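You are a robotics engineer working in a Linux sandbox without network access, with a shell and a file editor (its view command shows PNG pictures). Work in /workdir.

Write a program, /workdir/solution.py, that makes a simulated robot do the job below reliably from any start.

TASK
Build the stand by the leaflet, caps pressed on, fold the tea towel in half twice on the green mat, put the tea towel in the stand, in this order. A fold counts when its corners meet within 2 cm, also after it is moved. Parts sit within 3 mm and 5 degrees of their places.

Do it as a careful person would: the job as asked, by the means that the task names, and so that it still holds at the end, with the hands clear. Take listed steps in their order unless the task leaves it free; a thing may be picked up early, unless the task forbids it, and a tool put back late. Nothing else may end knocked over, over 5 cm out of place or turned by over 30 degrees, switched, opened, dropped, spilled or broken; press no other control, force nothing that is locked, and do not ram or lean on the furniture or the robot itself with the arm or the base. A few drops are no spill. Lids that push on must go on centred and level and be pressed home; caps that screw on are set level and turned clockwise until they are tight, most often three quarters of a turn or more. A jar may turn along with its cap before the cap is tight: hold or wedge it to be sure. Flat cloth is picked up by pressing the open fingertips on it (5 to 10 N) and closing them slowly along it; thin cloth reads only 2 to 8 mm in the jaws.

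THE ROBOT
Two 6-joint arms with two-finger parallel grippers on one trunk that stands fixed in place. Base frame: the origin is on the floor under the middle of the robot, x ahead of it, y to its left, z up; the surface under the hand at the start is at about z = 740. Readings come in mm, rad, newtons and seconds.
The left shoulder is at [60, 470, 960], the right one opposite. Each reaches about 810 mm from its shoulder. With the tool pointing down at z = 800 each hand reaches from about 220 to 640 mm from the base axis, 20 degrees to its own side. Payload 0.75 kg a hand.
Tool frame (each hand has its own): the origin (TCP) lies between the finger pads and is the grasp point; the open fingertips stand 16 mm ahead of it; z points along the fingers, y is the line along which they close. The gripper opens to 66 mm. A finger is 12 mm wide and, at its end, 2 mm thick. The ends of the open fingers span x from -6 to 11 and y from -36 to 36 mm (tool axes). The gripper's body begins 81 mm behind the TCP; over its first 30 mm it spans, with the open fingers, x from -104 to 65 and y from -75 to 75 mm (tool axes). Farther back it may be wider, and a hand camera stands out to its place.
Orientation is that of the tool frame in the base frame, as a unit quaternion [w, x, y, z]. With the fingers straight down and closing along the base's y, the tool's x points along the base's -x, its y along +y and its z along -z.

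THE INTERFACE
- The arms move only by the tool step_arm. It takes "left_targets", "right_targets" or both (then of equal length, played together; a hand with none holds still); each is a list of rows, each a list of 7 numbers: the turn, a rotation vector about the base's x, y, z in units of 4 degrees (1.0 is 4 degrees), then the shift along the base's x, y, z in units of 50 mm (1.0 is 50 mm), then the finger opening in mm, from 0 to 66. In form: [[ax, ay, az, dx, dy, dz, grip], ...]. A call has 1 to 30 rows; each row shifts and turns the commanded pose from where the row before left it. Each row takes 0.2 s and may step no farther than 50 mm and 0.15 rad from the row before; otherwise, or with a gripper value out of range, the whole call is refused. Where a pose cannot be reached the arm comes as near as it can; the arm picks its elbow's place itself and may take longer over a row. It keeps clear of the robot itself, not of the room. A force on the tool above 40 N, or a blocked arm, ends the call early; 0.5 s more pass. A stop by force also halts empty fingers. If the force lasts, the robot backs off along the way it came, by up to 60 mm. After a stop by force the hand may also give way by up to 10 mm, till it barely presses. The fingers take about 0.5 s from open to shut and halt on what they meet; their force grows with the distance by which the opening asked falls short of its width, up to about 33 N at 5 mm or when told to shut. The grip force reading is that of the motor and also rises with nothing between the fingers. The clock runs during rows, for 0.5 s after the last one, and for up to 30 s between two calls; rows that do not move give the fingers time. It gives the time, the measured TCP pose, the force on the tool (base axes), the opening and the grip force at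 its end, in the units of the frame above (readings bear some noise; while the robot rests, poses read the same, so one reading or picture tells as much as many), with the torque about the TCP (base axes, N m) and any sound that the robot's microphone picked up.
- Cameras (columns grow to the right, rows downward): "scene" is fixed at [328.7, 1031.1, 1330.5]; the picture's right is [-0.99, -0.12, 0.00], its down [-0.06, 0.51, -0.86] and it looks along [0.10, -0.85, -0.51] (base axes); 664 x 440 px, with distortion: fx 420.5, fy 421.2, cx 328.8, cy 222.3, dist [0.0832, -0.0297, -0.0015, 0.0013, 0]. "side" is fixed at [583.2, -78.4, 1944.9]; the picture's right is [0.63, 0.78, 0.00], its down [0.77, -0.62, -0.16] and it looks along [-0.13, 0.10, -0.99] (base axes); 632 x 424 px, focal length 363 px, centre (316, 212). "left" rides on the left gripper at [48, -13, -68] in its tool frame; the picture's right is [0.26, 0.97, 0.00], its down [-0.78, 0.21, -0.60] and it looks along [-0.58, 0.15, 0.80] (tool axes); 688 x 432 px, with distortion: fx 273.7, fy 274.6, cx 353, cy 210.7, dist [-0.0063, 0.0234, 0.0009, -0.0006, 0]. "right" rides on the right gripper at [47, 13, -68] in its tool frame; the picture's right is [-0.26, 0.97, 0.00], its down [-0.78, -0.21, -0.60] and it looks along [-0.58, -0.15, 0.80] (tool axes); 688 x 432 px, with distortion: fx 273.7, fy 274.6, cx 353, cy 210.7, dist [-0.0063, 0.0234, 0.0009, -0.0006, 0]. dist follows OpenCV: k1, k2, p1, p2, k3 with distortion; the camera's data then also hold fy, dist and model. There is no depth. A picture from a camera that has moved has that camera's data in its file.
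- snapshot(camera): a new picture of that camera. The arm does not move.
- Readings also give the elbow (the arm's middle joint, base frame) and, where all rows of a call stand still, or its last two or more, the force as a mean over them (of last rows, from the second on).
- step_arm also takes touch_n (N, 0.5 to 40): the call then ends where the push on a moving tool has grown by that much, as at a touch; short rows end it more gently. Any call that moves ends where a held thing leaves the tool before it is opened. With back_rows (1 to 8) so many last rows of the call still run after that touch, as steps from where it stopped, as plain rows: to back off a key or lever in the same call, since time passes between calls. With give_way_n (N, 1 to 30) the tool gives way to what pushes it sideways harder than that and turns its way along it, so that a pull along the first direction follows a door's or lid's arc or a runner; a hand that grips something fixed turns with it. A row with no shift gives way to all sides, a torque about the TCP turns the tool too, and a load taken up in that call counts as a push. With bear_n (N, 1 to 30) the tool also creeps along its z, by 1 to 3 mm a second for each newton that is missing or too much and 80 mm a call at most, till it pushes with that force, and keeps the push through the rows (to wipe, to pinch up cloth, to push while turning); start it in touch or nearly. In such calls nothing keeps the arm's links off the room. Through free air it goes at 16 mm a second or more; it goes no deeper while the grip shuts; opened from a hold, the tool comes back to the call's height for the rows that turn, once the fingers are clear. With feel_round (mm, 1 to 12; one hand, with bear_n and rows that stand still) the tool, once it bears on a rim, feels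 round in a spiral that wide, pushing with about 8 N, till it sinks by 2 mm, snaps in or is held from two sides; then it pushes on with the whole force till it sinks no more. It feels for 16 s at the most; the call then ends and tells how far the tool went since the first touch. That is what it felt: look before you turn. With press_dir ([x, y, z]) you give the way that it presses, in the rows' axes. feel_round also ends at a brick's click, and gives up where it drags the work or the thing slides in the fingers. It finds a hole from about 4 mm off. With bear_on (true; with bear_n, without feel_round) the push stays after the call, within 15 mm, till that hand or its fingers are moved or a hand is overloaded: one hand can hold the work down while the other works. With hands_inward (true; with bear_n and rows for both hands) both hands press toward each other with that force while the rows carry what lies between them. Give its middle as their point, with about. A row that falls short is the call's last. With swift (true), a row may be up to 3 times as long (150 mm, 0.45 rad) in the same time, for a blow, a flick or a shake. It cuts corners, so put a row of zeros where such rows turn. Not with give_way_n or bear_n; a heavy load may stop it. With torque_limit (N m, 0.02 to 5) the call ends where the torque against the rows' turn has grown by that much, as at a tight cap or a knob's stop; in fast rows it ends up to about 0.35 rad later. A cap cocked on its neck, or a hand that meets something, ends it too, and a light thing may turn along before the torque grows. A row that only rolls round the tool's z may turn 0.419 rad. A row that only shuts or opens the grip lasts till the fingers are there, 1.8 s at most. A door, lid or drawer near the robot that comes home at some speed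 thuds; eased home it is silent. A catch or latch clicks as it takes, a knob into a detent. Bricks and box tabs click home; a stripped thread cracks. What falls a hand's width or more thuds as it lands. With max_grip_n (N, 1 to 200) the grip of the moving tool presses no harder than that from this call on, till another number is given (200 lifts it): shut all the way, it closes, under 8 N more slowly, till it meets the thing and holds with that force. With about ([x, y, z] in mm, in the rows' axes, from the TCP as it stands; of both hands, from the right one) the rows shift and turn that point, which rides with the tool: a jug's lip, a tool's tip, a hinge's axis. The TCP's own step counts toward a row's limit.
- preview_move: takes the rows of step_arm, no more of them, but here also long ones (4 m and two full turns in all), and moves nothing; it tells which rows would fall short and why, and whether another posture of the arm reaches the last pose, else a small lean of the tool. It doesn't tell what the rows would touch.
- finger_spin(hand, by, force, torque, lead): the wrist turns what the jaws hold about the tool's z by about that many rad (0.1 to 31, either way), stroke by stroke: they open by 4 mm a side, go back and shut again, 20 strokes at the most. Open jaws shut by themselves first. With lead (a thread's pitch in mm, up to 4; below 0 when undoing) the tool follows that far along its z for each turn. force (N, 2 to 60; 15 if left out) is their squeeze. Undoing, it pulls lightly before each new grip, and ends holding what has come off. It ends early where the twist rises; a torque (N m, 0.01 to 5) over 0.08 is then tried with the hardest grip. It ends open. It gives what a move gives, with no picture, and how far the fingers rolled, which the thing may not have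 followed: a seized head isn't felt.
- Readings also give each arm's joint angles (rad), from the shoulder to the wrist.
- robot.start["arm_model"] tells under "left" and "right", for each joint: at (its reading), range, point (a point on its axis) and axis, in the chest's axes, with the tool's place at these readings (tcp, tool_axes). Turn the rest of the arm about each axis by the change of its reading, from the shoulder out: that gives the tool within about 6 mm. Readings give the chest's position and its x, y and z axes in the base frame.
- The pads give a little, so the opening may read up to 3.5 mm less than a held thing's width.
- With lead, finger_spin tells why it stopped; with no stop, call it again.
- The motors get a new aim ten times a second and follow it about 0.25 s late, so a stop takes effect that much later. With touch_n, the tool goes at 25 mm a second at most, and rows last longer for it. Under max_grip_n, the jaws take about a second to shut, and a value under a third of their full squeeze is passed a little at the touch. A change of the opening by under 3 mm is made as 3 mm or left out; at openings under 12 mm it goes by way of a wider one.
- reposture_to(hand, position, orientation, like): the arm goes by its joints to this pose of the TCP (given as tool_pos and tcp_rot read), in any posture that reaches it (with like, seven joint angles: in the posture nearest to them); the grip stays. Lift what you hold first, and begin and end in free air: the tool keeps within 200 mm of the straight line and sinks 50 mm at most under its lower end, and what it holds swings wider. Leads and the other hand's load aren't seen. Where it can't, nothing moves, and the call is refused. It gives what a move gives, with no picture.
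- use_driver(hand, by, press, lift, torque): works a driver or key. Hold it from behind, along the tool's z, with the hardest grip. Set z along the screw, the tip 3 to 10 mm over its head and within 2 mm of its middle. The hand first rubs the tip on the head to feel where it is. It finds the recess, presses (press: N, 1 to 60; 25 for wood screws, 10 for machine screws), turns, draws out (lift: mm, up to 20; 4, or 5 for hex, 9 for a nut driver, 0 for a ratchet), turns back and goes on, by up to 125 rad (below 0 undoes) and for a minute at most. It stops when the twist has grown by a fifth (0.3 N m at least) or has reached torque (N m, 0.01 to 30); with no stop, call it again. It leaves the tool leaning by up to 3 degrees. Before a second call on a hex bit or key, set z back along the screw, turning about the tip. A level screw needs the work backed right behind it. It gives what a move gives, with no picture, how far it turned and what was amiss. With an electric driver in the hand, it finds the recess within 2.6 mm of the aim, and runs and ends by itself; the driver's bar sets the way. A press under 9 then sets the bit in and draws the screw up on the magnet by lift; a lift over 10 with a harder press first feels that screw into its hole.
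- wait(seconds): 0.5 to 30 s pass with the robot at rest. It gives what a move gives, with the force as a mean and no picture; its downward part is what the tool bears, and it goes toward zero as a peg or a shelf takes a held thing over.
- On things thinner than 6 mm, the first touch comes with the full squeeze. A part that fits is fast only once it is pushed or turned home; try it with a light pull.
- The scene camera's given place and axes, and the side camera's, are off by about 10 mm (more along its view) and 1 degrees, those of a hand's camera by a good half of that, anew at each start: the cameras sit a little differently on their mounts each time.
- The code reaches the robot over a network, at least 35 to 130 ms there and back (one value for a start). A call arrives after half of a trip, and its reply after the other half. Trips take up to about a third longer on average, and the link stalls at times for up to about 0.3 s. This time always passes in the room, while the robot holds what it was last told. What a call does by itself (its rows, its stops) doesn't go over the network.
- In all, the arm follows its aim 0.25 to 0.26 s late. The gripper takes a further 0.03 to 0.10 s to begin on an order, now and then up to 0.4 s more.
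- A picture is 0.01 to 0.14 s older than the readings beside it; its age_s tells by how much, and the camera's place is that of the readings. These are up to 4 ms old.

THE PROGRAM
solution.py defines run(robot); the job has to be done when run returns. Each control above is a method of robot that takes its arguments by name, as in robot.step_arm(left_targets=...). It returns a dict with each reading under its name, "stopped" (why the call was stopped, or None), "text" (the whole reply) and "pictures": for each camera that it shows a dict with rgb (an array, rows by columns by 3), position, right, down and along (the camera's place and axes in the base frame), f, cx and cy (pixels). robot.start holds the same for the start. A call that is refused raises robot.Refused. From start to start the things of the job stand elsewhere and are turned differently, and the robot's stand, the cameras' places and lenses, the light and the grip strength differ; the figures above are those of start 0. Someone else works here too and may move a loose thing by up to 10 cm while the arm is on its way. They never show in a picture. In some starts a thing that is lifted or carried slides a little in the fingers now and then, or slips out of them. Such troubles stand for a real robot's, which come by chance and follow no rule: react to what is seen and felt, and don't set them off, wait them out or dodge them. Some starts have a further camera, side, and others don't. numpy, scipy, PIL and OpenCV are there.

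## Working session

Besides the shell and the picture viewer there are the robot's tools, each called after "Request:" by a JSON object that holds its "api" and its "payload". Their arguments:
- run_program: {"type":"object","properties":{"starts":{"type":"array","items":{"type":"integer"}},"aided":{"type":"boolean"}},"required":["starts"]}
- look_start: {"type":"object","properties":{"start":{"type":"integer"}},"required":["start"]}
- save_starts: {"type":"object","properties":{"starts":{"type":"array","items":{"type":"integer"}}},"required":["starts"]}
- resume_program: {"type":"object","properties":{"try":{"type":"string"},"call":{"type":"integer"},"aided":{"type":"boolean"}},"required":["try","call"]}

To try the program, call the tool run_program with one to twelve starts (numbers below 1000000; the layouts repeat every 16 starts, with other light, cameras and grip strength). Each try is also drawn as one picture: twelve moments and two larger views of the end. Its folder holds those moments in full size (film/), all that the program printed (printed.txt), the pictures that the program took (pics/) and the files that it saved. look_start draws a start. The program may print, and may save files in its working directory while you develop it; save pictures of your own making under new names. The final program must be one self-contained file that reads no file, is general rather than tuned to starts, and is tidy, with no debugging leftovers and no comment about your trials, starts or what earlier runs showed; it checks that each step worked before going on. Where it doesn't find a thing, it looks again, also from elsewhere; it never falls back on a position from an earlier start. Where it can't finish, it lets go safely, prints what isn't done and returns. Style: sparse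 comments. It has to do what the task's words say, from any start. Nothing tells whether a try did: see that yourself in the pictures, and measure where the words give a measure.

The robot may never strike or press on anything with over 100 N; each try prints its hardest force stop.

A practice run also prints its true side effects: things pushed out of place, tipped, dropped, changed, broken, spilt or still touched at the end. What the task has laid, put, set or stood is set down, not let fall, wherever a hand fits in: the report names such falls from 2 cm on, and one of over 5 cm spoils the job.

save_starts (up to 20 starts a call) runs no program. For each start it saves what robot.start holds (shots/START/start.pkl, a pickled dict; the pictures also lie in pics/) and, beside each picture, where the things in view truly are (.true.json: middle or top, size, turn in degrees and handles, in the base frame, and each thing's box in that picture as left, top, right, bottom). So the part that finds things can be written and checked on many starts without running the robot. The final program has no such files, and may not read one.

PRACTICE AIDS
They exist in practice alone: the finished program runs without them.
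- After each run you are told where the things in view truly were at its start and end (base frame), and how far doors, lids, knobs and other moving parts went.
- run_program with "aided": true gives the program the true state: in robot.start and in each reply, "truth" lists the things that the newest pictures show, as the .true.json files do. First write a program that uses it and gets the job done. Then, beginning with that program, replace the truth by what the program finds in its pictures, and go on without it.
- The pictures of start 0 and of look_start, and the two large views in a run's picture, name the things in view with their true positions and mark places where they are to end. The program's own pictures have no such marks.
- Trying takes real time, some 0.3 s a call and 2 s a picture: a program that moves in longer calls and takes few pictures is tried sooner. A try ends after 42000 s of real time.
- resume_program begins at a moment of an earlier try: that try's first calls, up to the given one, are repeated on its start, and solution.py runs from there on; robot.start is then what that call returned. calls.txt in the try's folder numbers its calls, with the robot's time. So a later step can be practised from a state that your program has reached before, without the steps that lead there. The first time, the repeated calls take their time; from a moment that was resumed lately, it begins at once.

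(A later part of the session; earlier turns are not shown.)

```bash
cd /workdir; python3 - <<'E'
s=open('src/c_shot.py').read()
s=s.replace('''FINGER = (''','''UNSEEN, DARK, RED, TEAL, GREEN, WOOD, PALE = range(7)
CREAM = np.array([1.04, 1.0, 0.89])
FINGER = (''',1)
s=s.replace('''    def project(self, points):''','''    @functools.cached_property
    def colours(self):
        """The colour class of each pixel."""
        red, green, blue = np.moveaxis(self.smooth * self.arm.tint + 1, -1, 0)
        bright = green > 0.5 * np.percentile(green[self.clear > 0], 95)
        warm = np.log(red / blue)
        classes = np.select(
            [(red > 1.7 * green) & (red > 45), (red < 0.68 * green) & (blue > 0.87 * green) & (green > 30),
             (red < 0.72 * green) & (green > 30), (warm > 0.27) & (red > green) & (red > 60), bright & (red > 0.92 * green)],
            [RED, TEAL, GREEN, WOOD, PALE], DARK)
        return classes.astype(np.uint8) * self.clear

    def colour_at(self, points):
        return lookup(self.colours, self.project(points), cv2.INTER_NEAREST)

    def project(self, points):''',1)
s=s.replace('''    def place(self, cells):''','''    def colours(self, shots, z):
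        """Colour classes at height z, each from the picture that sees the spot best."""
        classes, best = np.zeros(self.x.shape, np.uint8), np.full(self.x.shape, np.inf)
        for shot in shots:
            x, y, height = shot.camera[:3, 3] - z * UP
            seen = lookup(shot.colours, self.pixels(shot, z), cv2.INTER_NEAREST)
            cost = np.where(seen > 0, ((self.x - x) ** 2 + (self.y - y) ** 2 + height ** 2) / height, np.inf)
            classes, best = np.where(cost < best, seen, classes), np.minimum(cost, best)
        return classes

    def place(self, cells):''',1)
s=s.replace('''def calibrate(arms''','''def balance(arm, shots, centre):
    """Takes the towel's cream as the measure of the camera's colour cast."""
    chart = Chart(centre[:2] - 100, centre[:2] + 100, 4.0)
    spots = np.concatenate([lookup(shot.smooth * shot.clear[..., None], chart.pixels(shot, CLOTH)).reshape(-1, 3)
                            for shot in shots if shot.arm is arm])
    spots = spots[(spots[:, 1] > 100) & (spots.max(1) < 245) & (spots[:, 0] > 0.85 * spots[:, 1])]
    if len(spots) > 500:
        arm.tint = (CREAM / np.median(spots / spots[:, 1:2], axis=0)).astype(np.float32)


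def calibrate(arms''',1)
s=s.replace('''        arm.goal = arm.pose
        say('cal', arm.name, errors)  #dev
    for shot in shots:
        shot.locate()
''','''        arm.goal = arm.pose
        say('cal', arm.name, errors)  #dev
    for shot in shots:
        shot.locate()
    for arm in arms:
        balance(arm, shots, centre)
''',1)
open('src/c_shot.py','w').write(s)
s=open('src/a_geom.py').read().replace('import itertools','import functools\nimport itertools'); open('src/a_geom.py','w').write(s)
s=open('src/b_arm.py').read().replace("        self.errors = np.zeros(16)\n","        self.errors = np.zeros(16)\n        self.tint = np.ones(3, np.float32)\n"); open('src/b_arm.py','w').write(s)
s=open('dev/lib.py').read()
s=s.replace("""        s=Shot(pic,a); s.tag=t;""","""        a.tint=tints(r).get(h,a.tint) if tint else a.tint
        s=Shot(pic,a); s.tag=t;""").replace("def shots(r,tag=None):","""_T={}
def tints(r):
    if r not in _T:
        S=shots(r,'cal',False); _T[r]={}
        for h in ('left','right'):
            Q=[s for s in S if s.arm.name==h]
            if Q:
                for s in Q: s.arm=Q[0].arm
                balance(Q[0].arm,Q,np.array([430,0,741.])); _T[r][h]=Q[0].arm.tint
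    return _T[r]
PAL=np.array([[0,0,0],[70,70,70],[255,0,0],[0,200,220],[0,130,0],[220,160,60],[255,255,255]],np.uint8)
def shots(r,tag=None,tint=True):""")
open('dev/lib.py','w').write(s)
E
cat > src/e_find.py <<'E'


# ---------------------------------------------------------------- the parts and how they are found

SLAT_WIDTH, SLAT_HEIGHT, HOLE, HOLE_INSET = 18.0, 11.0, 4.85, 10.0
BASE, TRAY = TABLE + 12.0, TABLE + 9.0
DOWEL_X, DOWEL_Y, DOWEL, RED_TOP, WOOD_TOP = 130.0, 100.0, 3.95, 55.0, 67.0
CAP, CAP_HEIGHT = 12.0, 19.0


class Bar:
    """A kind of slat. Its frame lies in the middle of its underside, with x along it."""

    def __init__(self, name, colour, length, sign=()):
        self.name, self.colour, self.length = name, colour, length
        self.span = length - 2 * HOLE_INSET
        self.block = np.array([[-length / 2, -SLAT_WIDTH / 2, 0], [length / 2, SLAT_WIDTH / 2, SLAT_HEIGHT]])
        self.holes = np.array([[side * self.span / 2, 0, SLAT_HEIGHT] for side in (-1, 1)])
        self.shape = Shape([self.block, *sign], rings=[(*hole, HOLE) for hole in self.holes])


LONG, SHORT = Bar('long slat', WOOD, 280.0), Bar('short slat', TEAL, 220.0)
BOARD = Bar('price board', DARK, 220.0, [[[-85, -4, SLAT_HEIGHT], [85, 4, 53]]])


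def stand_shape(screens=()):
    """The stand's frame lies in the middle of the base's top, with x toward the wooden dowels."""
    rods = [(x, y, 0, WOOD_TOP if x > 0 else RED_TOP, DOWEL) for x in (-DOWEL_X, DOWEL_X) for y in (-DOWEL_Y, DOWEL_Y)]
    return Shape([[[-143, -113, -12], [143, 113, 0]]], rods, screens=screens)


def share_of(colour, points, shots):
    """Which share of the points has that colour, going by the pictures that see them."""
    seen = np.array([shot.colour_at(points) for shot in shots])
    return (seen == colour).sum(0).sum(-1) / np.maximum((seen > 0).sum(0).sum(-1), 1)


def find_holes(shots, chart, z):
    """Dark spots in wood or teal: (colour, place), those seen most squarely first."""
    holes, turns = [], np.arange(8) * np.pi / 4
    for shot in shots:
        pixels = chart.pixels(shot, z)
        green = lookup(shot.smooth[..., 1] * shot.clear, pixels)
        around = np.sort([np.roll(green, (6.8 / chart.cell * toward(turn)[:2]).round().astype(int), (1, 0))
                          for turn in turns], axis=0)
        depth = cv2.GaussianBlur(green, (0, 0), 2.2 / chart.cell) / (around[1:4].mean(0) + 1)
        lowest = (depth == cv2.erode(depth, np.ones((11, 11)))) & (depth < 0.75) & (around[0] > 0)
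        for spot in chart.place(np.argwhere(lowest)[:, ::-1]):
            rim = ring(*spot, z, 7.0, turns)[0]
            for colour in (WOOD, TEAL):
                if (shot.colour_at(rim) == colour).sum() >= 6 and shot.colour_at([[*spot, z]])[0] not in (UNSEEN, RED):
                    holes.append((norm(spot - shot.camera[:2, 3]), colour, at_height(spot, z), shot))
    kept = []
    for _, colour, spot, shot in sorted(holes, key=lambda hole: hole[0]):
        if all(norm(spot - other) > 12 for _, other, _ in kept):
            kept.append((colour, spot, shot))
    return kept


def find_slats(shots, low, high):
    """The slats in a region: (bar, pose), best first. One end may be covered."""
    level = TRAY + 7
    holes, found = find_holes(shots, Chart(low, high, 1.0), level), []
    for (colour, spot, shot), bar in itertools.product(holes, (LONG, SHORT)):
        if colour != bar.colour:
            continue
        line = np.linspace(12, bar.span - 40, 30)[:, None]
        mates = [other for kind, other, _ in holes if kind == colour and abs(norm(other - spot) / bar.span - 1) < 0.07]
        for other in mates:
            if share_of(colour, spot + line * unit(other - spot), shots) > 0.75:
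                found.append((1.0, bar, frame((spot + other) / 2, rz(bearing(other - spot)))))
        turns = rad(np.arange(0, 360, 0.5))
        axes = np.array([rz(turn) for turn in turns])
        lanes = [spot + line * axes[:, None, :, 0] + side * axes[:, None, :, 1] for side in (-13, -5, 5, 13)]
        shades = [lookup(shot.smooth * shot.clear[..., None], shot.project(lane)) for lane in lanes]
        seen = np.min(shades, axis=(0, 3)) > 0
        steps = [np.minimum(norm(a - b, axis=2) / (norm(a + b, axis=2) + 1), 0.08) for a, b in (shades[:2], shades[2:])]
        filled = np.minimum(share_of(colour, lanes[1], shots), share_of(colour, lanes[2], shots))
        merit = filled + (seen * sum(steps)).sum(1) / (seen.sum(1) + 3)
        best = merit.argmax()
        if filled[best] > 0.75:
            found.append((0.0, bar, frame(spot + bar.span / 2 * axes[best, :, 0], axes[best])))
    slats = []
    for _, bar, pose in sorted(found, key=lambda item: -item[0]):
        pose = raised(pose, -SLAT_HEIGHT)
        if all(not lies_along(bar, pose, other) for _, other in slats):
            slats.append((bar, pose))
    return slats


def lies_along(bar, pose, other):
    ends = apply(inverse(other) @ pose, bar.holes)
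    return abs(ends[:, 1].mean()) < 14 and abs(ends[:, 0].mean()) < bar.span / 2 and np.ptp(ends[:, 1]) < 50


def find_stand(shots, low, high):
    """The stand's pose and how well the pictures bear it out."""
    chart = Chart(low, high, 3.0)
    colours = chart.colours(shots, BASE)
    pale = np.select([colours == PALE, (colours == WOOD) | (colours == GREEN) | (colours == RED)], [1, -1], 0).astype(np.float32)
    x, y = np.meshgrid(*[np.arange(-70, 71) * chart.cell] * 2)
    peaks = []
    for turn in rad(np.arange(-90, 90, 2.0)):
        c, s = np.cos(turn), np.sin(turn)
        out = np.maximum(np.abs(c * x + s * y) - 143, np.abs(c * y - s * x) - 113)
        merit = cv2.filter2D(pale, -1, (-np.sign(out) * (np.abs(out) < 20)).astype(np.float32), borderType=cv2.BORDER_CONSTANT)
        peaks.append((merit.max(), turn, chart.place(np.unravel_index(merit.argmax(), merit.shape)[::-1])))
    _, turn, spot = max(peaks, key=lambda peak: peak[0])
    shape = stand_shape()
    pose = search(shape, frame(at_height(spot, BASE), rz(turn)), shots, np.array([6, 6, 0, 0, 0, 2]))
    pose, _ = fit(shape, pose, shots, np.array([3, 3, 2, 0.2, 0.2, 1]))
    shafts = [[-DOWEL_X, y, z] for y in (-DOWEL_Y, DOWEL_Y) for z in range(10, 50, 4)]
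    pose = max((pose, pose @ frame(axes=rz(np.pi))), key=lambda option: share_of(RED, apply(option, shafts), shots))
    pose, support = fit(shape, pose, shots, np.array([3, 3, 2, 0.2, 0.2, 1]))
    return pose, support if share_of(RED, apply(pose, shafts), shots) > 0.5 else 0.0


def find_caps(shots, low, high):
    """Places of the solid red blobs of a cap's size."""
    level, chart, caps = TRAY + 10, Chart(low, high, 1.0), []
    for shot in shots:
        colours = lookup(shot.colours, chart.pixels(shot, level), cv2.INTER_NEAREST)
        red = cv2.morphologyEx((colours == RED).astype(np.uint8), cv2.MORPH_CLOSE, np.ones((3, 3)))
        solid = cv2.morphologyEx(red, cv2.MORPH_OPEN, cv2.getStructuringElement(cv2.MORPH_ELLIPSE, (17, 17)))
        _, _, stats, middles = cv2.connectedComponentsWithStats(solid)
        for area, spot in zip(stats[1:, cv2.CC_STAT_AREA], chart.place(middles[1:])):
            if area < 1400:
                caps.append((norm(spot - shot.camera[:2, 3]), at_height(spot, level)))
    kept = []
    for _, spot in sorted(caps, key=lambda cap: cap[0]):
        if all(norm(spot - other) > 20 for other in kept):
            kept.append(spot)
    return kept
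E
cd dev; cat > t7.py <<'E'
from lib import *
import time
ims=[]
for r in ('023_start0','023_start6','023_start8','023_start11','023_start15','023_start5'):
    A=shots(r,'survey'); th=records(r,'things')[0]; t=time.time()
    Lf=[s for s in A if s.arm.name=='left']; Rt=[s for s in A if s.arm.name=='right']
    sl=find_slats(Lf,(220,60),(880,760)); caps=find_caps(Lf,(220,60),(880,760)); P,sup=find_stand(Rt,(180,-760),(800,-100))
    print(r,round(time.time()-t,1),xyy(P),round(sup,2),th[4]['centre'],th[4]['yaw']+90,'caps',np.round(caps)[:,:2].tolist(),[t['centre'][:2] for t in th[3]])
    for b,p in sorted(sl,key=lambda x:x[1][0,3]):
        t=min(th[1]+th[2],key=lambda t:norm(np.array(t['centre'][:2])-p[:2,3])); print('    ',b.name[0],t['name'][0],(p[:2,3]-t['centre'][:2]).round(),round(deg(wrap(bearing(p[:3,0])-rad(t['yaw']),np.pi))),end=';')
    print()
    ch=Chart((180,-760),(880,760),2.0); ims.append(PAL[ch.colours(A,752)].transpose(1,0,2)[::-1,::-1])
grid(ims,cols=2)
E
python3 t7.py
```

```text
023_start0 0.7 [ 498.99 -345.85  749.53   -7.64] 0.84 [499.0, -344.0, 779.0] -8.0 caps [[516.0, 294.0], [627.0, 308.0]] [[514.0, 295.0], [628.0, 310.0]]
     l l [ 2. -0.] 0;     l l [ 2. -2.] 0;     l l [-3. -1.] -2;     s s [ 2. -1.] 0;     s s [ 2. -1.] 0;     s s [ 2. -0.] 0;     s s [ 4. -2.] -1;     l s [ 195. -194.] -65;
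023_start6 0.7 [ 427.77 -327.31  751.19   13.38] 0.81 [431.0, -323.0, 779.0] 14.0 caps [[608.0, 346.0]] [[503.0, 283.0], [606.0, 349.0]]
     l l [2. 0.] 0;     l l [ 2. -1.] -1;     l l [ 2. -3.] 0;     l l [ 3. -2.] -1;     s s [ 2. -2.] 0;     s s [ 2. -2.] 0;     s s [ 2. -2.] -1;     s s [-2. -7.] 1;
023_start8 0.7 [ 436.18 -391.3   750.43   20.46] 0.86 [429.0, -386.0, 779.0] 21.0 caps [[536.0, 269.0]] [[480.0, 270.0], [523.0, 274.0]]
     l l [15.  1.] 1;     l l [13. -0.] 0;     l l [14. -2.] -1;     s s [14. -2.] 0;     s s [14. -2.] 0;     s s [14. -2.] -1;     s s [14. -3.] 0;     l l [ 2. -3.] -4;
023_start11 0.8 [ 439.75 -311.42  749.76   -2.01] 0.8 [446.0, -311.0, 779.0] -2.0 caps [[576.0, 359.0], [609.0, 300.0]] [[578.0, 361.0], [614.0, 301.0]]
     l l [-4. -2.] 0;     l l [-3. -2.] 1;     l l [-2. -2.] 0;     l l [-4. -1.] 0;     s s [-4. -2.] 1;     s s [-4. -2.] 0;     s s [-3. -1.] 0;     s s [-3. -3.] -1;
023_start15 0.7 [ 500.2  -365.55  752.71  -22.74] 0.88 [499.0, -368.0, 779.0] -23.0 caps [[538.0, 296.0], [726.0, 380.0]] [[540.0, 296.0], [734.0, 379.0]]
     l l [-4.  0.] 0;     l l [-4. -0.] 0;     l l [-1.  2.] 1;     s s [-4.  2.] 0;     s s [-4.  2.] 0;     s s [-2.  0.] 1;     s s [-2.  2.] 0;Traceback (most recent call last):
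  File "/workdir/dev/t7.py", line 8, in <module>
    print(r,round(time.time()-t,1),xyy(P),round(sup,2),th[4]['centre'],th[4]['yaw']+90,'caps',np.round(caps)[:,:2].tolist(),[t['centre'][:2] for t in th[3]])
                                                                                              ~~~~~~~~~~~~~~^^^^^^
IndexError: too many indices for array: array is 1-dimensional, but 2 were indexed
```

View /workdir/view/a.png

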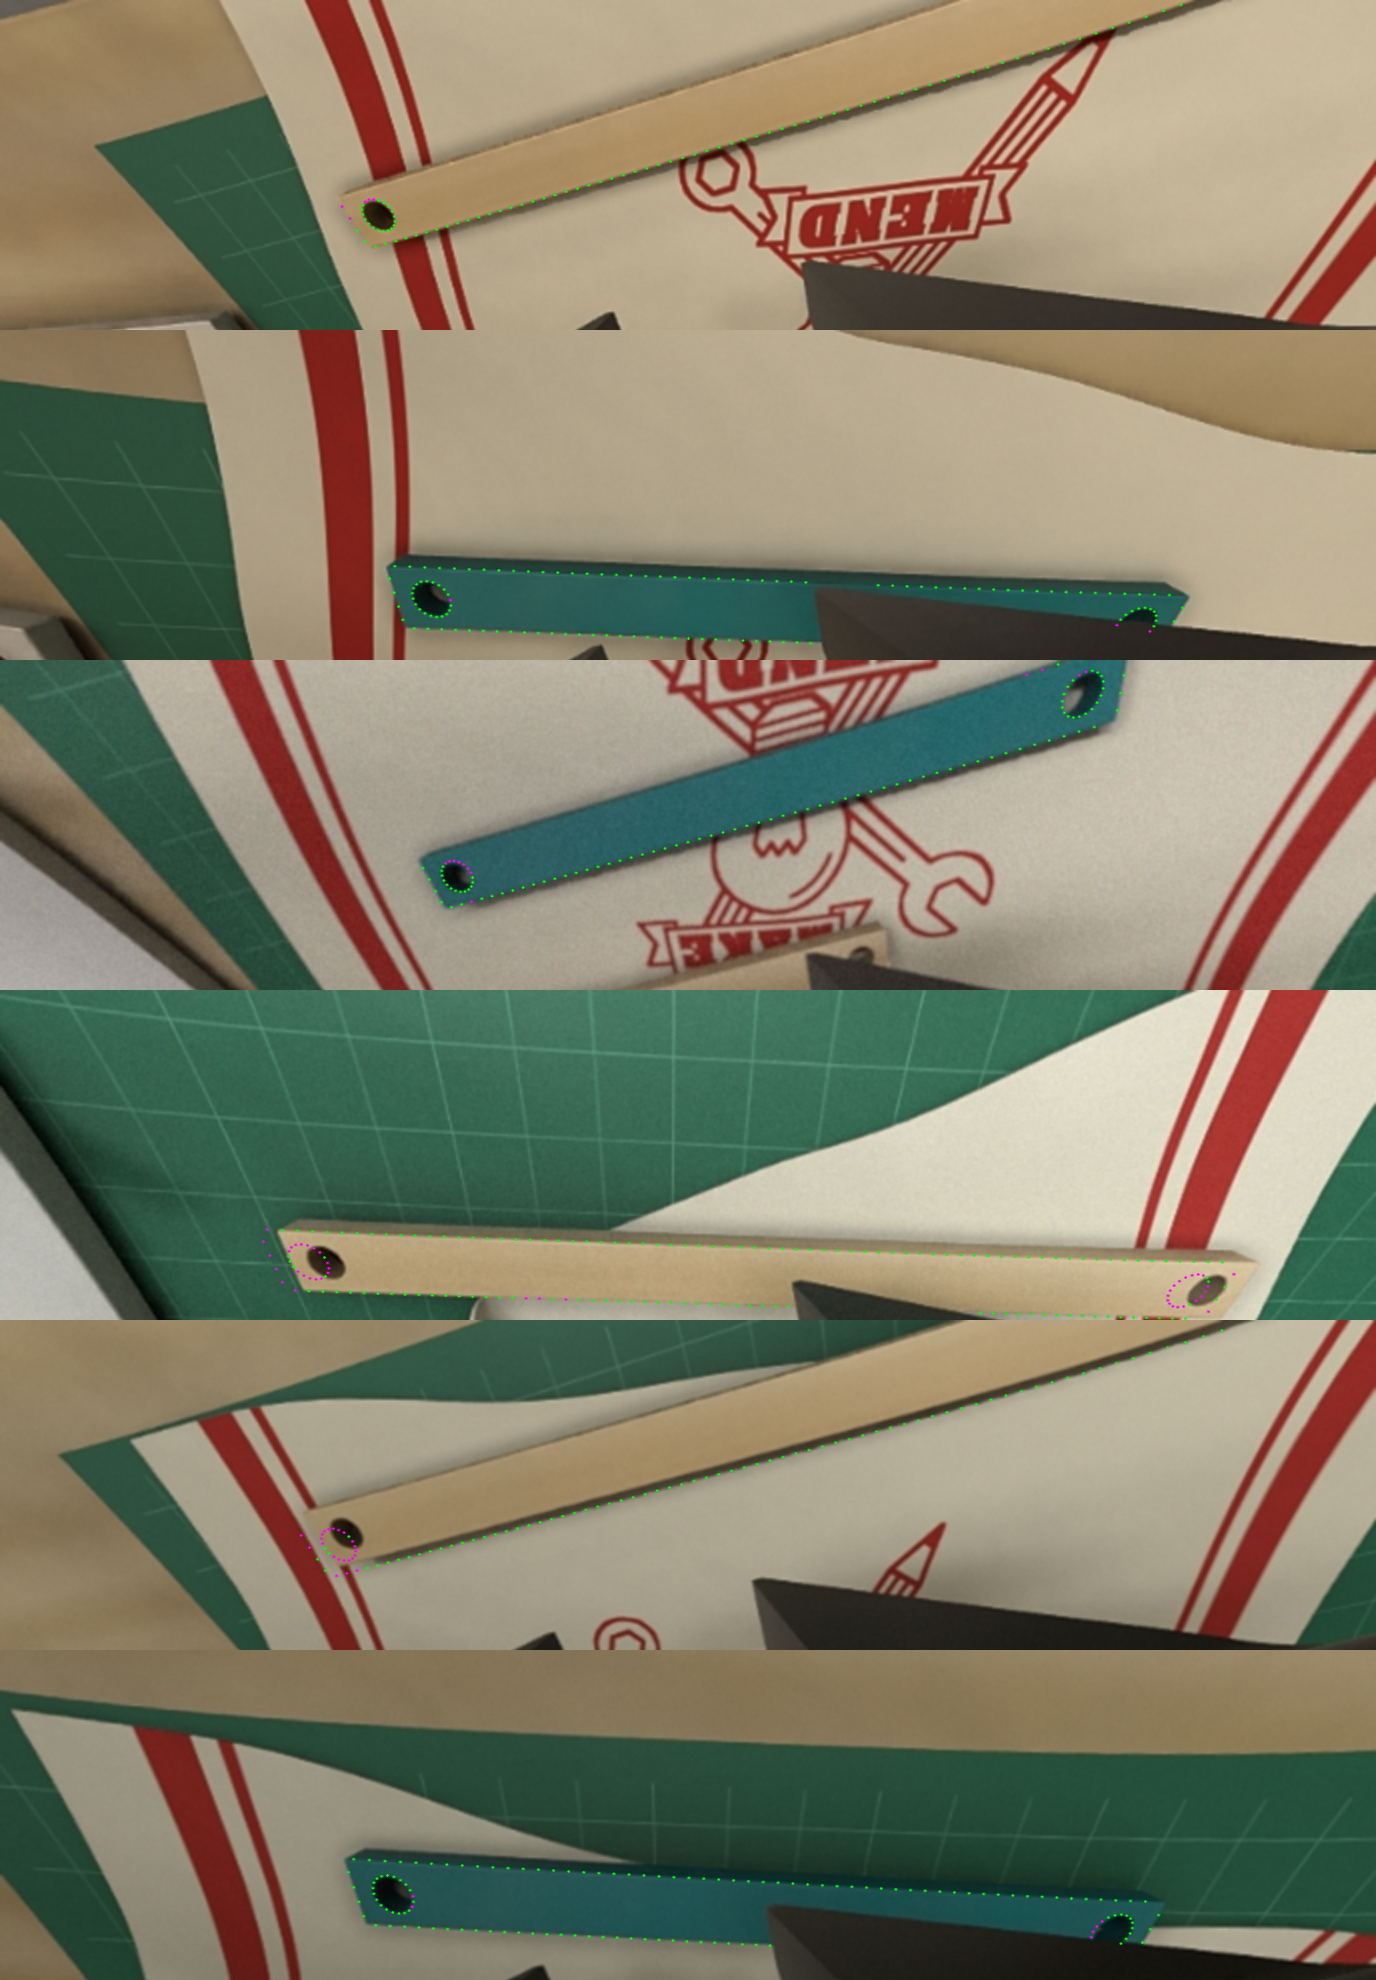

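```bash
cd /workdir
cat > src/f_hand.py <<'E'


# ---------------------------------------------------------------- looking, taking and setting down

CAMERA_TURN = rad(14.5)
CLEAR = TABLE + 145


def leaned(arm, pose, pivot=None, margin=0.1):
    """The pose, leaned away from the shoulder about pivot just enough to be in reach."""
    pivot = pose[:3, 3] if pivot is None else pivot
    axis = toward(arm.natural_heading(pivot) - np.pi / 2)
    for angle in rad(np.arange(0, 60, 2.0)):
        option = frame(pivot, spin(axis * angle)) @ shifted(pose, -pivot)
        if arm.margin(option) > margin:
            return option
    return pose


def view_pose(arm, target, heading, distance, slant=9.0, tilt=0.0):
    """The camera faces heading and sees target slant degrees below its picture's top, tilt degrees off the vertical."""
    pose = tool_pose(target, heading - arm.side * CAMERA_TURN)
    sight = rz(heading) @ ry(np.pi - rad(slant)) @ UP
    pose = shifted(pose, -distance * sight - pose[:3, :3] @ arm.mount[:3, 3])
    pose = frame(target, spin(toward(heading - np.pi / 2) * rad(tilt - slant))) @ shifted(pose, -target)
    return leaned(arm, pose, target, 0.15)


def handy(arm, point, heading):
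    """heading or its opposite, whichever suits the wrist; it is biased toward the middle of the table."""
    best = arm.natural_heading(point) - 0.25 * arm.side
    return best + wrap(heading - best, np.pi)


class Hands(Rig):
    """Moves that serve every kind of part."""

    def travel(self, arm, *poses, height=CLEAR, opening=None):
        """Goes to the first pose over the given height, and on through the others."""
        start, end = arm.goal, poses[0]
        over = [leaned(arm, raised(pose, height - pose[2, 3]), margin=0.0) for pose in (start, end) if pose[2, 3] < height - 1]
        if opening is not None and start[2, 3] < height - 1:
            self.move(arm, over.pop(0))
        arm.grip = arm.grip if opening is None else opening
        self.move(arm, *over, *poses)

    def rest(self, arm):
        self.travel(arm, tool_pose(arm.shoulder + [280, 0, 20], 0))

    def look(self, arm, target, heading, distance, slant=9.0, tilt=9.0, tag=''):
        self.travel(arm, view_pose(arm, target, heading, distance, slant, tilt), opening=OPEN)
        return self.shoot(arm, tag)

    def grasp(self, arm, pose, opening):
        """Comes down along the fingers and shuts them; returns the width held."""
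        back = -pose[:3, 2]
        self.travel(arm, shifted(pose, 45 * back), shifted(pose, 22 * back), opening=opening)
        self.settle(arm, within=1.2)
        self.move(arm, pose, speed=50)
        return self.jaws(arm, 0)

    def let_go(self, arm, by=14.0):
        self.jaws(arm, min(arm.opening + by, OPEN))
        self.move(arm, leaned(arm, shifted(arm.goal, -30 * arm.goal[:3, 2]), margin=0.0), speed=100)
E
cat > dev/e18.py <<'E'
def measure_bar(rig, arm, bar, guess):
    centre = apply(guess, [0, 0, SLAT_HEIGHT])
    shot = rig.look(arm, centre, handy(arm, centre, bearing(guess[:, 1])), 190, tag='bar')
    if bar is BOARD:
        pose = search(bar.shape, guess, [shot], np.array([8, 8, 0, 0, 0, 3]))
    else:
        found = [p for k, p in find_slats([shot], centre[:2] - 200, centre[:2] + 200) if k is bar]
        pose = min(found, key=lambda p: norm(p[:2, 3] - centre[:2]))
        if pose[:3, 0] @ guess[:3, 0] < 0: pose = pose @ frame(axes=rz(np.pi))
        ends = apply(pose, bar.holes); eye = shot.camera[:3, 3]
        holes = [h[1] for h in find_holes([shot], Chart(centre[:2] - 200, centre[:2] + 200, 1.0), ends[0, 2])]
        ends = np.array([min(holes, key=lambda h: norm(h - e)) for e in ends])
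        if abs(norm(ends[1] - ends[0]) / bar.span - 1) < 0.1:
            ends = eye + (ends - eye) * bar.span / norm(ends[1] - ends[0])
            pose = frame(ends.mean(0) - SLAT_HEIGHT * UP, rz(bearing(ends[1] - ends[0])))
    pose, support = fit(bar.shape, pose, [shot], np.array([2, 2, 2, 0.1, 0.5, 1]))
    say('BAR', bar.name, pose[:3, 3], deg(bearing(pose[:, 0])), support)
    return pose

def grip_pose(arm, bar, pose):
    tips = apply(pose, [0, 0, 31 if bar is BOARD else 2.0])
    return leaned(arm, tool_pose(tips + TIP * UP, handy(arm, tips, bearing(pose[:, 0]))), tips, margin=0.03)

def measure_stand(rig, stand, screens):
    R = rig.right; ahead = bearing(stand[:, 0])
    shots = [rig.look(R, apply(stand, [-100, 60, 0]), ahead - 0.2, 270, 12, 16, 'stand'), rig.look(R, apply(stand, [100, -60, 0]), ahead + 1.5, 270, 12, 18, 'stand')]
    shape = stand_shape(screens)
    pose = search(shape, stand, shots, np.array([5, 5, 0, 0, 0, 1.5]))
    pose, support = fit(shape, pose, shots, np.array([3, 3, 1, 0.1, 0.1, 1]))
    d = inverse(stand) @ pose
    say('STAND', pose[:3, 3], deg(bearing(pose[:, 0])), support, 'moved', d[:3, 3], deg(turn_of(d)))
    return pose

def far_hole(shot, bar, held):
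    """Where the hole that the camera sees lies, in the held bar's frame."""
    pose = shot.tool @ held
    hole = min(bar.holes, key=lambda h: apply(held, h)[0])
    x, y = np.meshgrid(np.arange(-60, 60.1, 0.5), np.arange(-4, 4.1, 0.5), indexing='ij')
    green = lookup(shot.smooth[..., 1], shot.project(apply(pose, hole + np.stack([x, y, 0 * x], -1)))).mean(1)
    g = cv2.GaussianBlur(green[:, None], (1, 0), 0, sigmaY=4)[:, 0]
    depth = g[15:-15] / (np.minimum(green[:-30], green[30:]) + 1)
    return x[15 + depth.argmin(), 0] * np.sign(hole[0]), float(depth.min())

def insert(rig, bar, held, stand, spot, radius, off=(0, 0, 0)):
    R = rig.right
    place = stand @ spot
    if (place @ inverse(held))[:3, 0] @ toward(handy(R, place[:3, 3], bearing(place[:, 0]))) > 0: place = place @ frame(axes=rz(np.pi))
    tops = [WOOD_TOP if x > 0 else RED_TOP for x in apply(spot, bar.holes)[:, 0]]
    aim = nudge(place, np.array([off[0], off[1], 0, 0, 0, off[2]]))
    def at(h, dx=0, dy=0): return raised(aim @ frame([dx, dy, 0]), h - spot[2, 3]) @ inverse(held)
    rig.travel(R, at(max(tops) + 22), at(max(tops) + 6), height=at(max(tops) + 22)[2, 3]); rig.settle(R, within=0.8)
    def err():
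        d = inverse(place) @ R.pose @ held
        return np.r_[d[:2, 3], d[2, 3] + spot[2, 3], deg(turn_of(d))]
    shot = rig.shoot(R, 'hover'); say('  hover', err(), far_hole(shot, bar, held))
    hs = np.arange(max(tops) + 2, min(tops) - 7, -0.35)
    path = [at(h, radius * np.cos(k * 0.6), radius * np.sin(k * 0.6)) for k, h in enumerate(hs)]
    f0 = R.force
    stop = rig.follow({R: path + [at(hs[-1] - 1)]}, speed=max(3.5, radius * 5))
    shot = rig.shoot(R, 'engaged'); fh = far_hole(shot, bar, held); e = err()
    ok = abs(fh[0]) < 4 and e[2] < hs[-1] + 2
    say('  ENGAGED' if ok else '  BLOCKED', radius, off, e, hs[-1] - 1, fh, R.force - f0, stop)
    return ok, at

def take(rig, arm, bar, guess):
    pose = measure_bar(rig, arm, bar, guess)
    w = rig.grasp(arm, grip_pose(arm, bar, pose), 22 if bar is BOARD else 32)
    held = inverse(arm.pose) @ pose
    if arm is rig.right:
        shot = rig.shoot(arm, 'ref')
        h0 = held.copy(); held[1, 3] = 0
        held = frame(held[:3, 3], rz(-wrap(bearing(held[:, 0]), np.pi)) @ held[:3, :3])
        p, support = fit(bar.shape, shot.tool @ held, [shot], np.array([0.3, 1, 0.3, 0.3, 0.3, 0.5]))
        held = inverse(shot.tool) @ p
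        say('HELD', w, h0[:3, 3], held[:3, 3], deg(wrap(bearing(held[:, 0]), np.pi)), deg(held[2, :2]), support, far_hole(shot, bar, held))
    return held

def put(rig, arm, held, pose, height=None):
    T = pose @ inverse(held)
    rig.travel(arm, raised(T, 12), height=height or T[2, 3] + 50); rig.move(arm, raised(T, -1), speed=30); rig.let_go(arm)

def run(robot):
    try:
        rig = Hands(robot); centre = np.array([430, 0, CLOTH]); S = []; L, R = rig.arms
        for arm in rig.arms: rig.resync(arm, rest_pose(arm))
        for arm in rig.arms:
            for pose in calibration_poses(arm, centre):
                rig.move(arm, pose); S.append(rig.shoot(arm, 'cal'))
            rig.rest(arm)
        calibrate(rig.arms, S, centre)
        S = [rig.look(L, np.array([x, y, TRAY]), 0, 370, 10, t, 'survey') for x, y, t in ((300, 420, 5), (410, 330, 5), (520, 430, 5), (640, 350, 12), (750, 400, 25))]
        slats = find_slats(S, (220, 60), (880, 760)); say(len(slats), len(find_caps(S, (220, 60), (880, 760))))
        S = [rig.look(R, np.array([x, y, BASE]), 0, 370, 10, t, 'survey') for x, y, t in ((330, -430, 5), (500, -380, 5))]
        stand, support = find_stand(S, (180, -760), (800, -100))
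        stand = measure_stand(rig, stand, ())
        held = take(rig, R, BOARD, stand @ frame(axes=rz(np.pi / 2)))
        put(rig, R, held, frame(at_height(apply(stand, [0, -190, 0]), TABLE), stand[:3, :3]), height=BASE + 130)
        rig.rest(R)
        rng = np.random.default_rng(1); screens = []
        for bar, spot in ((LONG, frame([0, -100, 0])), (LONG, frame([0, 100, 0])), (SHORT, frame([130, 0, 11], rz(np.pi / 2))), (SHORT, frame([-130, 0, 11], rz(np.pi / 2)))):
            k = min((k for k in range(len(slats)) if slats[k][0] is bar), key=lambda k: slats[k][1][0, 3])
            held = take(rig, L, bar, slats.pop(k)[1])
            swap = frame([350, 0, CLOTH], rz(0 if held[0, 0] < 0 else np.pi))
            put(rig, L, held, swap); rig.rest(L)
            held = take(rig, R, bar, swap)
            for n, (radius, off) in enumerate([(0, (0, 0, 0)), (1.5, (0, 0, 0)), (1.5, (2, 0, 0)), (1.5, (0, 2, 0))] + [(1.5, (0, 0, 0))] * 3):
                ok, at = insert(rig, bar, held, stand, spot, radius, off)
                if ok and n >= 3: break
                rig.move(R, at(85), speed=60)
                if not ok:
                    swap = frame([350, 0, CLOTH], rz(0 if held[0, 0] < 0 else np.pi))
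                    put(rig, R, held, swap, height=R.goal[2, 3]); stand = measure_stand(rig, stand, screens); held = take(rig, R, bar, swap)
            rig.move(R, at(spot[2, 3] + 8), speed=60); rig.move(R, at(spot[2, 3] - 1), speed=30); say('  down', (R.pose - R.goal)[:3, 3], R.force)
            rig.let_go(R)
            c = apply(spot, bar.block); screens.append([c.min(0), c.max(0)])
            stand = measure_stand(rig, stand, screens)
    except Exception:
        say(traceback.format_exc())
E
python3 dev/build.py dev/devtools.py dev/e18.py
```

```text
(no output)
```

Request:
{"api": "run_program", "payload": {"starts": [0,1,9,13]}}

```text
start 0: the program ran to its end; ended at 861 s after 526 calls; force stops 0; side effects: none; picture: runs/024_start0/film.png
truly, at the start (base frame, mm): stand middle [499.0, -344.0, 779.0], turned -98.0 degrees; long slat middle [328.0, 432.0, 754.0], turned -87.0 degrees; long slat middle [371.0, 435.0, 754.0], turned -87.0 degrees; long slat middle [414.0, 437.0, 754.0], turned -87.0 degrees; long slat middle [457.0, 440.0, 754.0], turned -87.0 degrees; short slat middle [497.0, 482.0, 754.0], turned -87.0 degrees; short slat middle [540.0, 484.0, 754.0], turned -87.0 degrees; short slat middle [583.0, 486.0, 754.0], turned -87.0 degrees; short slat middle [628.0, 520.0, 754.0], turned 86.0 degrees; price board middle [499.0, -344.0, 778.0], turned -98.0 degrees; dowel cap middle [514.0, 295.0, 758.0], turned -160.0 degrees; dowel cap middle [628.0, 310.0, 758.0], turned -46.0 degrees; tea towel middle [433.0, 32.0, 741.0], its own corners [[327.0, 261.0, 741.0], [262.0, -134.0, 733.0], [532.0, -190.0, 741.0], [599.0, 205.0, 741.0]], 100% lying open; green mat top [485.0, 30.0, 740.0], turned -90.0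 degrees; stand top [499.0, -344.0, 752.0], turned -98.0 degrees
truly, at the end (base frame, mm): stand middle [367.0, -105.0, 778.0], turned -86.0 degrees; long slat middle [486.0, -427.0, 745.0], turned -4.0 degrees; long slat middle [503.0, -230.0, 745.0], turned -1.0 degrees; long slat middle [414.0, 437.0, 754.0], turned -87.0 degrees; long slat middle [457.0, 440.0, 754.0], turned -87.0 degrees; short slat middle [627.0, -331.0, 756.0], turned 89.0 degrees; short slat middle [364.0, -329.0, 756.0], turned 90.0 degrees; short slat middle [583.0, 486.0, 754.0], turned -87.0 degrees; short slat middle [628.0, 520.0, 754.0], turned 86.0 degrees; price board middle [471.0, -531.0, 766.0], turned 173.0 degrees; dowel cap middle [514.0, 295.0, 758.0], turned -160.0 degrees; dowel cap middle [628.0, 310.0, 758.0], turned -46.0 degrees; tea towel middle [432.0, 155.0, 748.0], its own corners [[330.0, 271.0, 741.0], [275.0, 171.0, 741.0], [509.0, 49.0, 741.0], [596.0, 200.0, 741.0]], 45% lying open; green mat top [485.0, 30.0, 740.0], turned -90.0 degrees; stand top [367.0, -105.0, 751.0], turned -86.0 degrees; slat board middle [478.0, 441.0, 744.0], turned -87.0 degrees

start 1: the program ran to its end; ended at 111 s after 69 calls; force stops 1, the hardest at 51 N; side effects: none; picture: runs/024_start1/film.png
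truly, at the start (base frame, mm): stand middle [416.0, -447.0, 779.0], turned -88.0 degrees; long slat middle [296.0, 313.0, 755.0], turned -88.0 degrees; long slat middle [339.0, 314.0, 755.0], turned -88.0 degrees; long slat middle [381.0, 316.0, 755.0], turned -88.0 degrees; long slat middle [424.0, 317.0, 755.0], turned -88.0 degrees; short slat middle [466.0, 358.0, 755.0], turned -88.0 degrees; short slat middle [746.0, 321.0, 745.0], turned 77.0 degrees; short slat middle [554.0, 219.0, 755.0], turned -89.0 degrees; short slat middle [638.0, 433.0, 745.0], turned -80.0 degrees; price board middle [416.0, -447.0, 778.0], turned -88.0 degrees; dowel cap middle [470.0, 206.0, 759.0], turned -132.0 degrees; dowel cap middle [596.0, 245.0, 759.0], turned -10.0 degrees; tea towel middle [420.0, -58.0, 741.0], its own corners [[224.0, 101.0, 741.0], [339.0, -283.0, 741.0], [607.0, -213.0, 741.0], [492.0, 171.0, 740.0]], 100% lying open; green mat top [435.0, -70.0, 740.0], turned -90.0 degrees; stand top [416.0, -447.0, 752.0], turned -88.0 degrees
truly, at the end (base frame, mm): stand middle [416.0, -447.0, 779.0], turned -88.0 degrees; long slat middle [296.0, 313.0, 755.0], turned -88.0 degrees; long slat middle [339.0, 314.0, 755.0], turned -88.0 degrees; long slat middle [381.0, 316.0, 755.0], turned -88.0 degrees; long slat middle [424.0, 317.0, 755.0], turned -88.0 degrees; short slat middle [466.0, 358.0, 755.0], turned -88.0 degrees; short slat middle [746.0, 321.0, 745.0], turned 77.0 degrees; short slat middle [554.0, 219.0, 755.0], turned -89.0 degrees; short slat middle [638.0, 433.0, 745.0], turned -80.0 degrees; price board middle [416.0, -447.0, 778.0], turned -88.0 degrees; dowel cap middle [470.0, 206.0, 759.0], turned -132.0 degrees; dowel cap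 middle [596.0, 245.0, 759.0], turned -10.0 degrees; tea towel middle [420.0, -58.0, 741.0], its own corners [[224.0, 101.0, 741.0], [339.0, -283.0, 741.0], [607.0, -213.0, 741.0], [492.0, 171.0, 740.0]], 100% lying open; green mat top [435.0, -70.0, 740.0], turned -90.0 degrees; stand top [416.0, -447.0, 752.0], turned -88.0 degrees; slat board middle [446.0, 317.0, 745.0], turned -88.0 degrees

start 9: the program ran to its end; ended at 123 s after 78 calls; force stops 1, the hardest at 42 N; side effects: none; picture: runs/024_start9/film.png
truly, at the start (base frame, mm): stand middle [501.0, -383.0, 779.0], turned -77.0 degrees; long slat middle [338.0, 394.0, 754.0], turned -93.0 degrees; long slat middle [381.0, 392.0, 754.0], turned -93.0 degrees; long slat middle [423.0, 390.0, 754.0], turned -93.0 degrees; long slat middle [466.0, 388.0, 754.0], turned -93.0 degrees; short slat middle [511.0, 426.0, 754.0], turned -93.0 degrees; short slat middle [754.0, 363.0, 745.0], turned 103.0 degrees; short slat middle [596.0, 421.0, 754.0], turned -93.0 degrees; short slat middle [639.0, 419.0, 754.0], turned -93.0 degrees; price board middle [501.0, -383.0, 778.0], turned -77.0 degrees; dowel cap middle [548.0, 357.0, 758.0], turned 177.0 degrees; dowel cap middle [642.0, 241.0, 758.0], turned -170.0 degrees; tea towel middle [525.0, -4.0, 741.0], its own corners [[364.0, 190.0, 741.0], [401.0, -208.0, 741.0], [677.0, -194.0, 741.0], [640.0, 206.0, 741.0]], 100% lying open; green mat top [485.0, -20.0, 740.0], turned -90.0 degrees; stand top [501.0, -383.0, 752.0], turned -77.0 degrees; slat board middle [488.0, 387.0, 744.0], turned -93.0 degrees
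truly, at the end (base frame, mm): stand middle [501.0, -383.0, 779.0], turned -77.0 degrees; long slat middle [337.0, 394.0, 754.0], turned -93.0 degrees; long slat middle [381.0, 392.0, 754.0], turned -93.0 degrees; long slat middle [424.0, 390.0, 754.0], turned -93.0 degrees; long slat middle [466.0, 388.0, 754.0], turned -93.0 degrees; short slat middle [511.0, 426.0, 754.0], turned -93.0 degrees; short slat middle [754.0, 363.0, 745.0], turned 103.0 degrees; short slat middle [596.0, 421.0, 754.0], turned -93.0 degrees; short slat middle [639.0, 419.0, 754.0], turned -93.0 degrees; price board middle [543.0, -569.0, 766.0], turned -168.0 degrees; dowel cap middle [548.0, 357.0, 758.0], turned 177.0 degrees; dowel cap middle [642.0, 241.0, 758.0], turned -170.0 degrees; tea towel middle [525.0, -4.0, 741.0], its own corners [[364.0, 190.0, 741.0], [401.0, -208.0, 741.0], [677.0, -194.0, 741.0], [640.0, 206.0, 741.0]], 100% lying open; green mat top [485.0, -20.0, 740.0], turned -90.0 degrees; stand top [501.0, -383.0, 752.0], turned -77.0 degrees; slat board middle [488.0, 387.0, 744.0], turned -93.0 degrees

start 13: the program ran to its end; ended at 103 s after 66 calls; force stops 1, the hardest at 48 N; side effects: none; picture: runs/024_start13/film.png
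truly, at the start (base frame, mm): stand middle [410.0, -343.0, 779.0], turned -89.0 degrees; long slat middle [281.0, 477.0, 754.0], turned -93.0 degrees; long slat middle [324.0, 475.0, 754.0], turned -93.0 degrees; long slat middle [367.0, 472.0, 754.0], turned -93.0 degrees; long slat middle [409.0, 470.0, 754.0], turned -93.0 degrees; short slat middle [746.0, 437.0, 745.0], turned 68.0 degrees; short slat middle [497.0, 506.0, 754.0], turned -93.0 degrees; short slat middle [539.0, 504.0, 754.0], turned -93.0 degrees; short slat middle [582.0, 502.0, 754.0], turned -93.0 degrees; price board middle [410.0, -343.0, 778.0], turned -89.0 degrees; dowel cap middle [452.0, 323.0, 758.0], turned -36.0 degrees; dowel cap middle [568.0, 324.0, 758.0], turned 119.0 degrees; tea towel middle [412.0, -16.0, 741.0], its own corners [[233.0, 162.0, 741.0], [308.0, -231.0, 742.0], [582.0, -190.0, 741.0], [507.0, 205.0, 741.0]], 100% lying open; green mat top [435.0, 30.0, 740.0], turned -90.0 degrees; stand top [410.0, -343.0, 752.0], turned -89.0 degrees; slat board middle [431.0, 469.0, 744.0], turned -93.0 degrees
truly, at the end (base frame, mm): stand middle [410.0, -343.0, 779.0], turned -89.0 degrees; long slat middle [281.0, 477.0, 754.0], turned -93.0 degrees; long slat middle [324.0, 475.0, 754.0], turned -93.0 degrees; long slat middle [367.0, 472.0, 754.0], turned -93.0 degrees; long slat middle [409.0, 470.0, 754.0], turned -93.0 degrees; short slat middle [746.0, 437.0, 745.0], turned 68.0 degrees; short slat middle [497.0, 506.0, 754.0], turned -93.0 degrees; short slat middle [539.0, 504.0, 754.0], turned -93.0 degrees; short slat middle [582.0, 502.0, 754.0], turned -93.0 degrees; price board middle [410.0, -343.0, 779.0], turned -89.0 degrees; dowel cap middle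 [452.0, 323.0, 758.0], turned -36.0 degrees; dowel cap middle [568.0, 324.0, 758.0], turned 119.0 degrees; tea towel middle [412.0, -16.0, 741.0], its own corners [[233.0, 162.0, 741.0], [308.0, -231.0, 742.0], [582.0, -190.0, 741.0], [507.0, 205.0, 741.0]], 100% lying open; green mat top [435.0, 30.0, 740.0], turned -90.0 degrees; stand top [410.0, -343.0, 752.0], turned -89.0 degrees; slat board middle [431.0, 469.0, 744.0], turned -93.0 degrees
```

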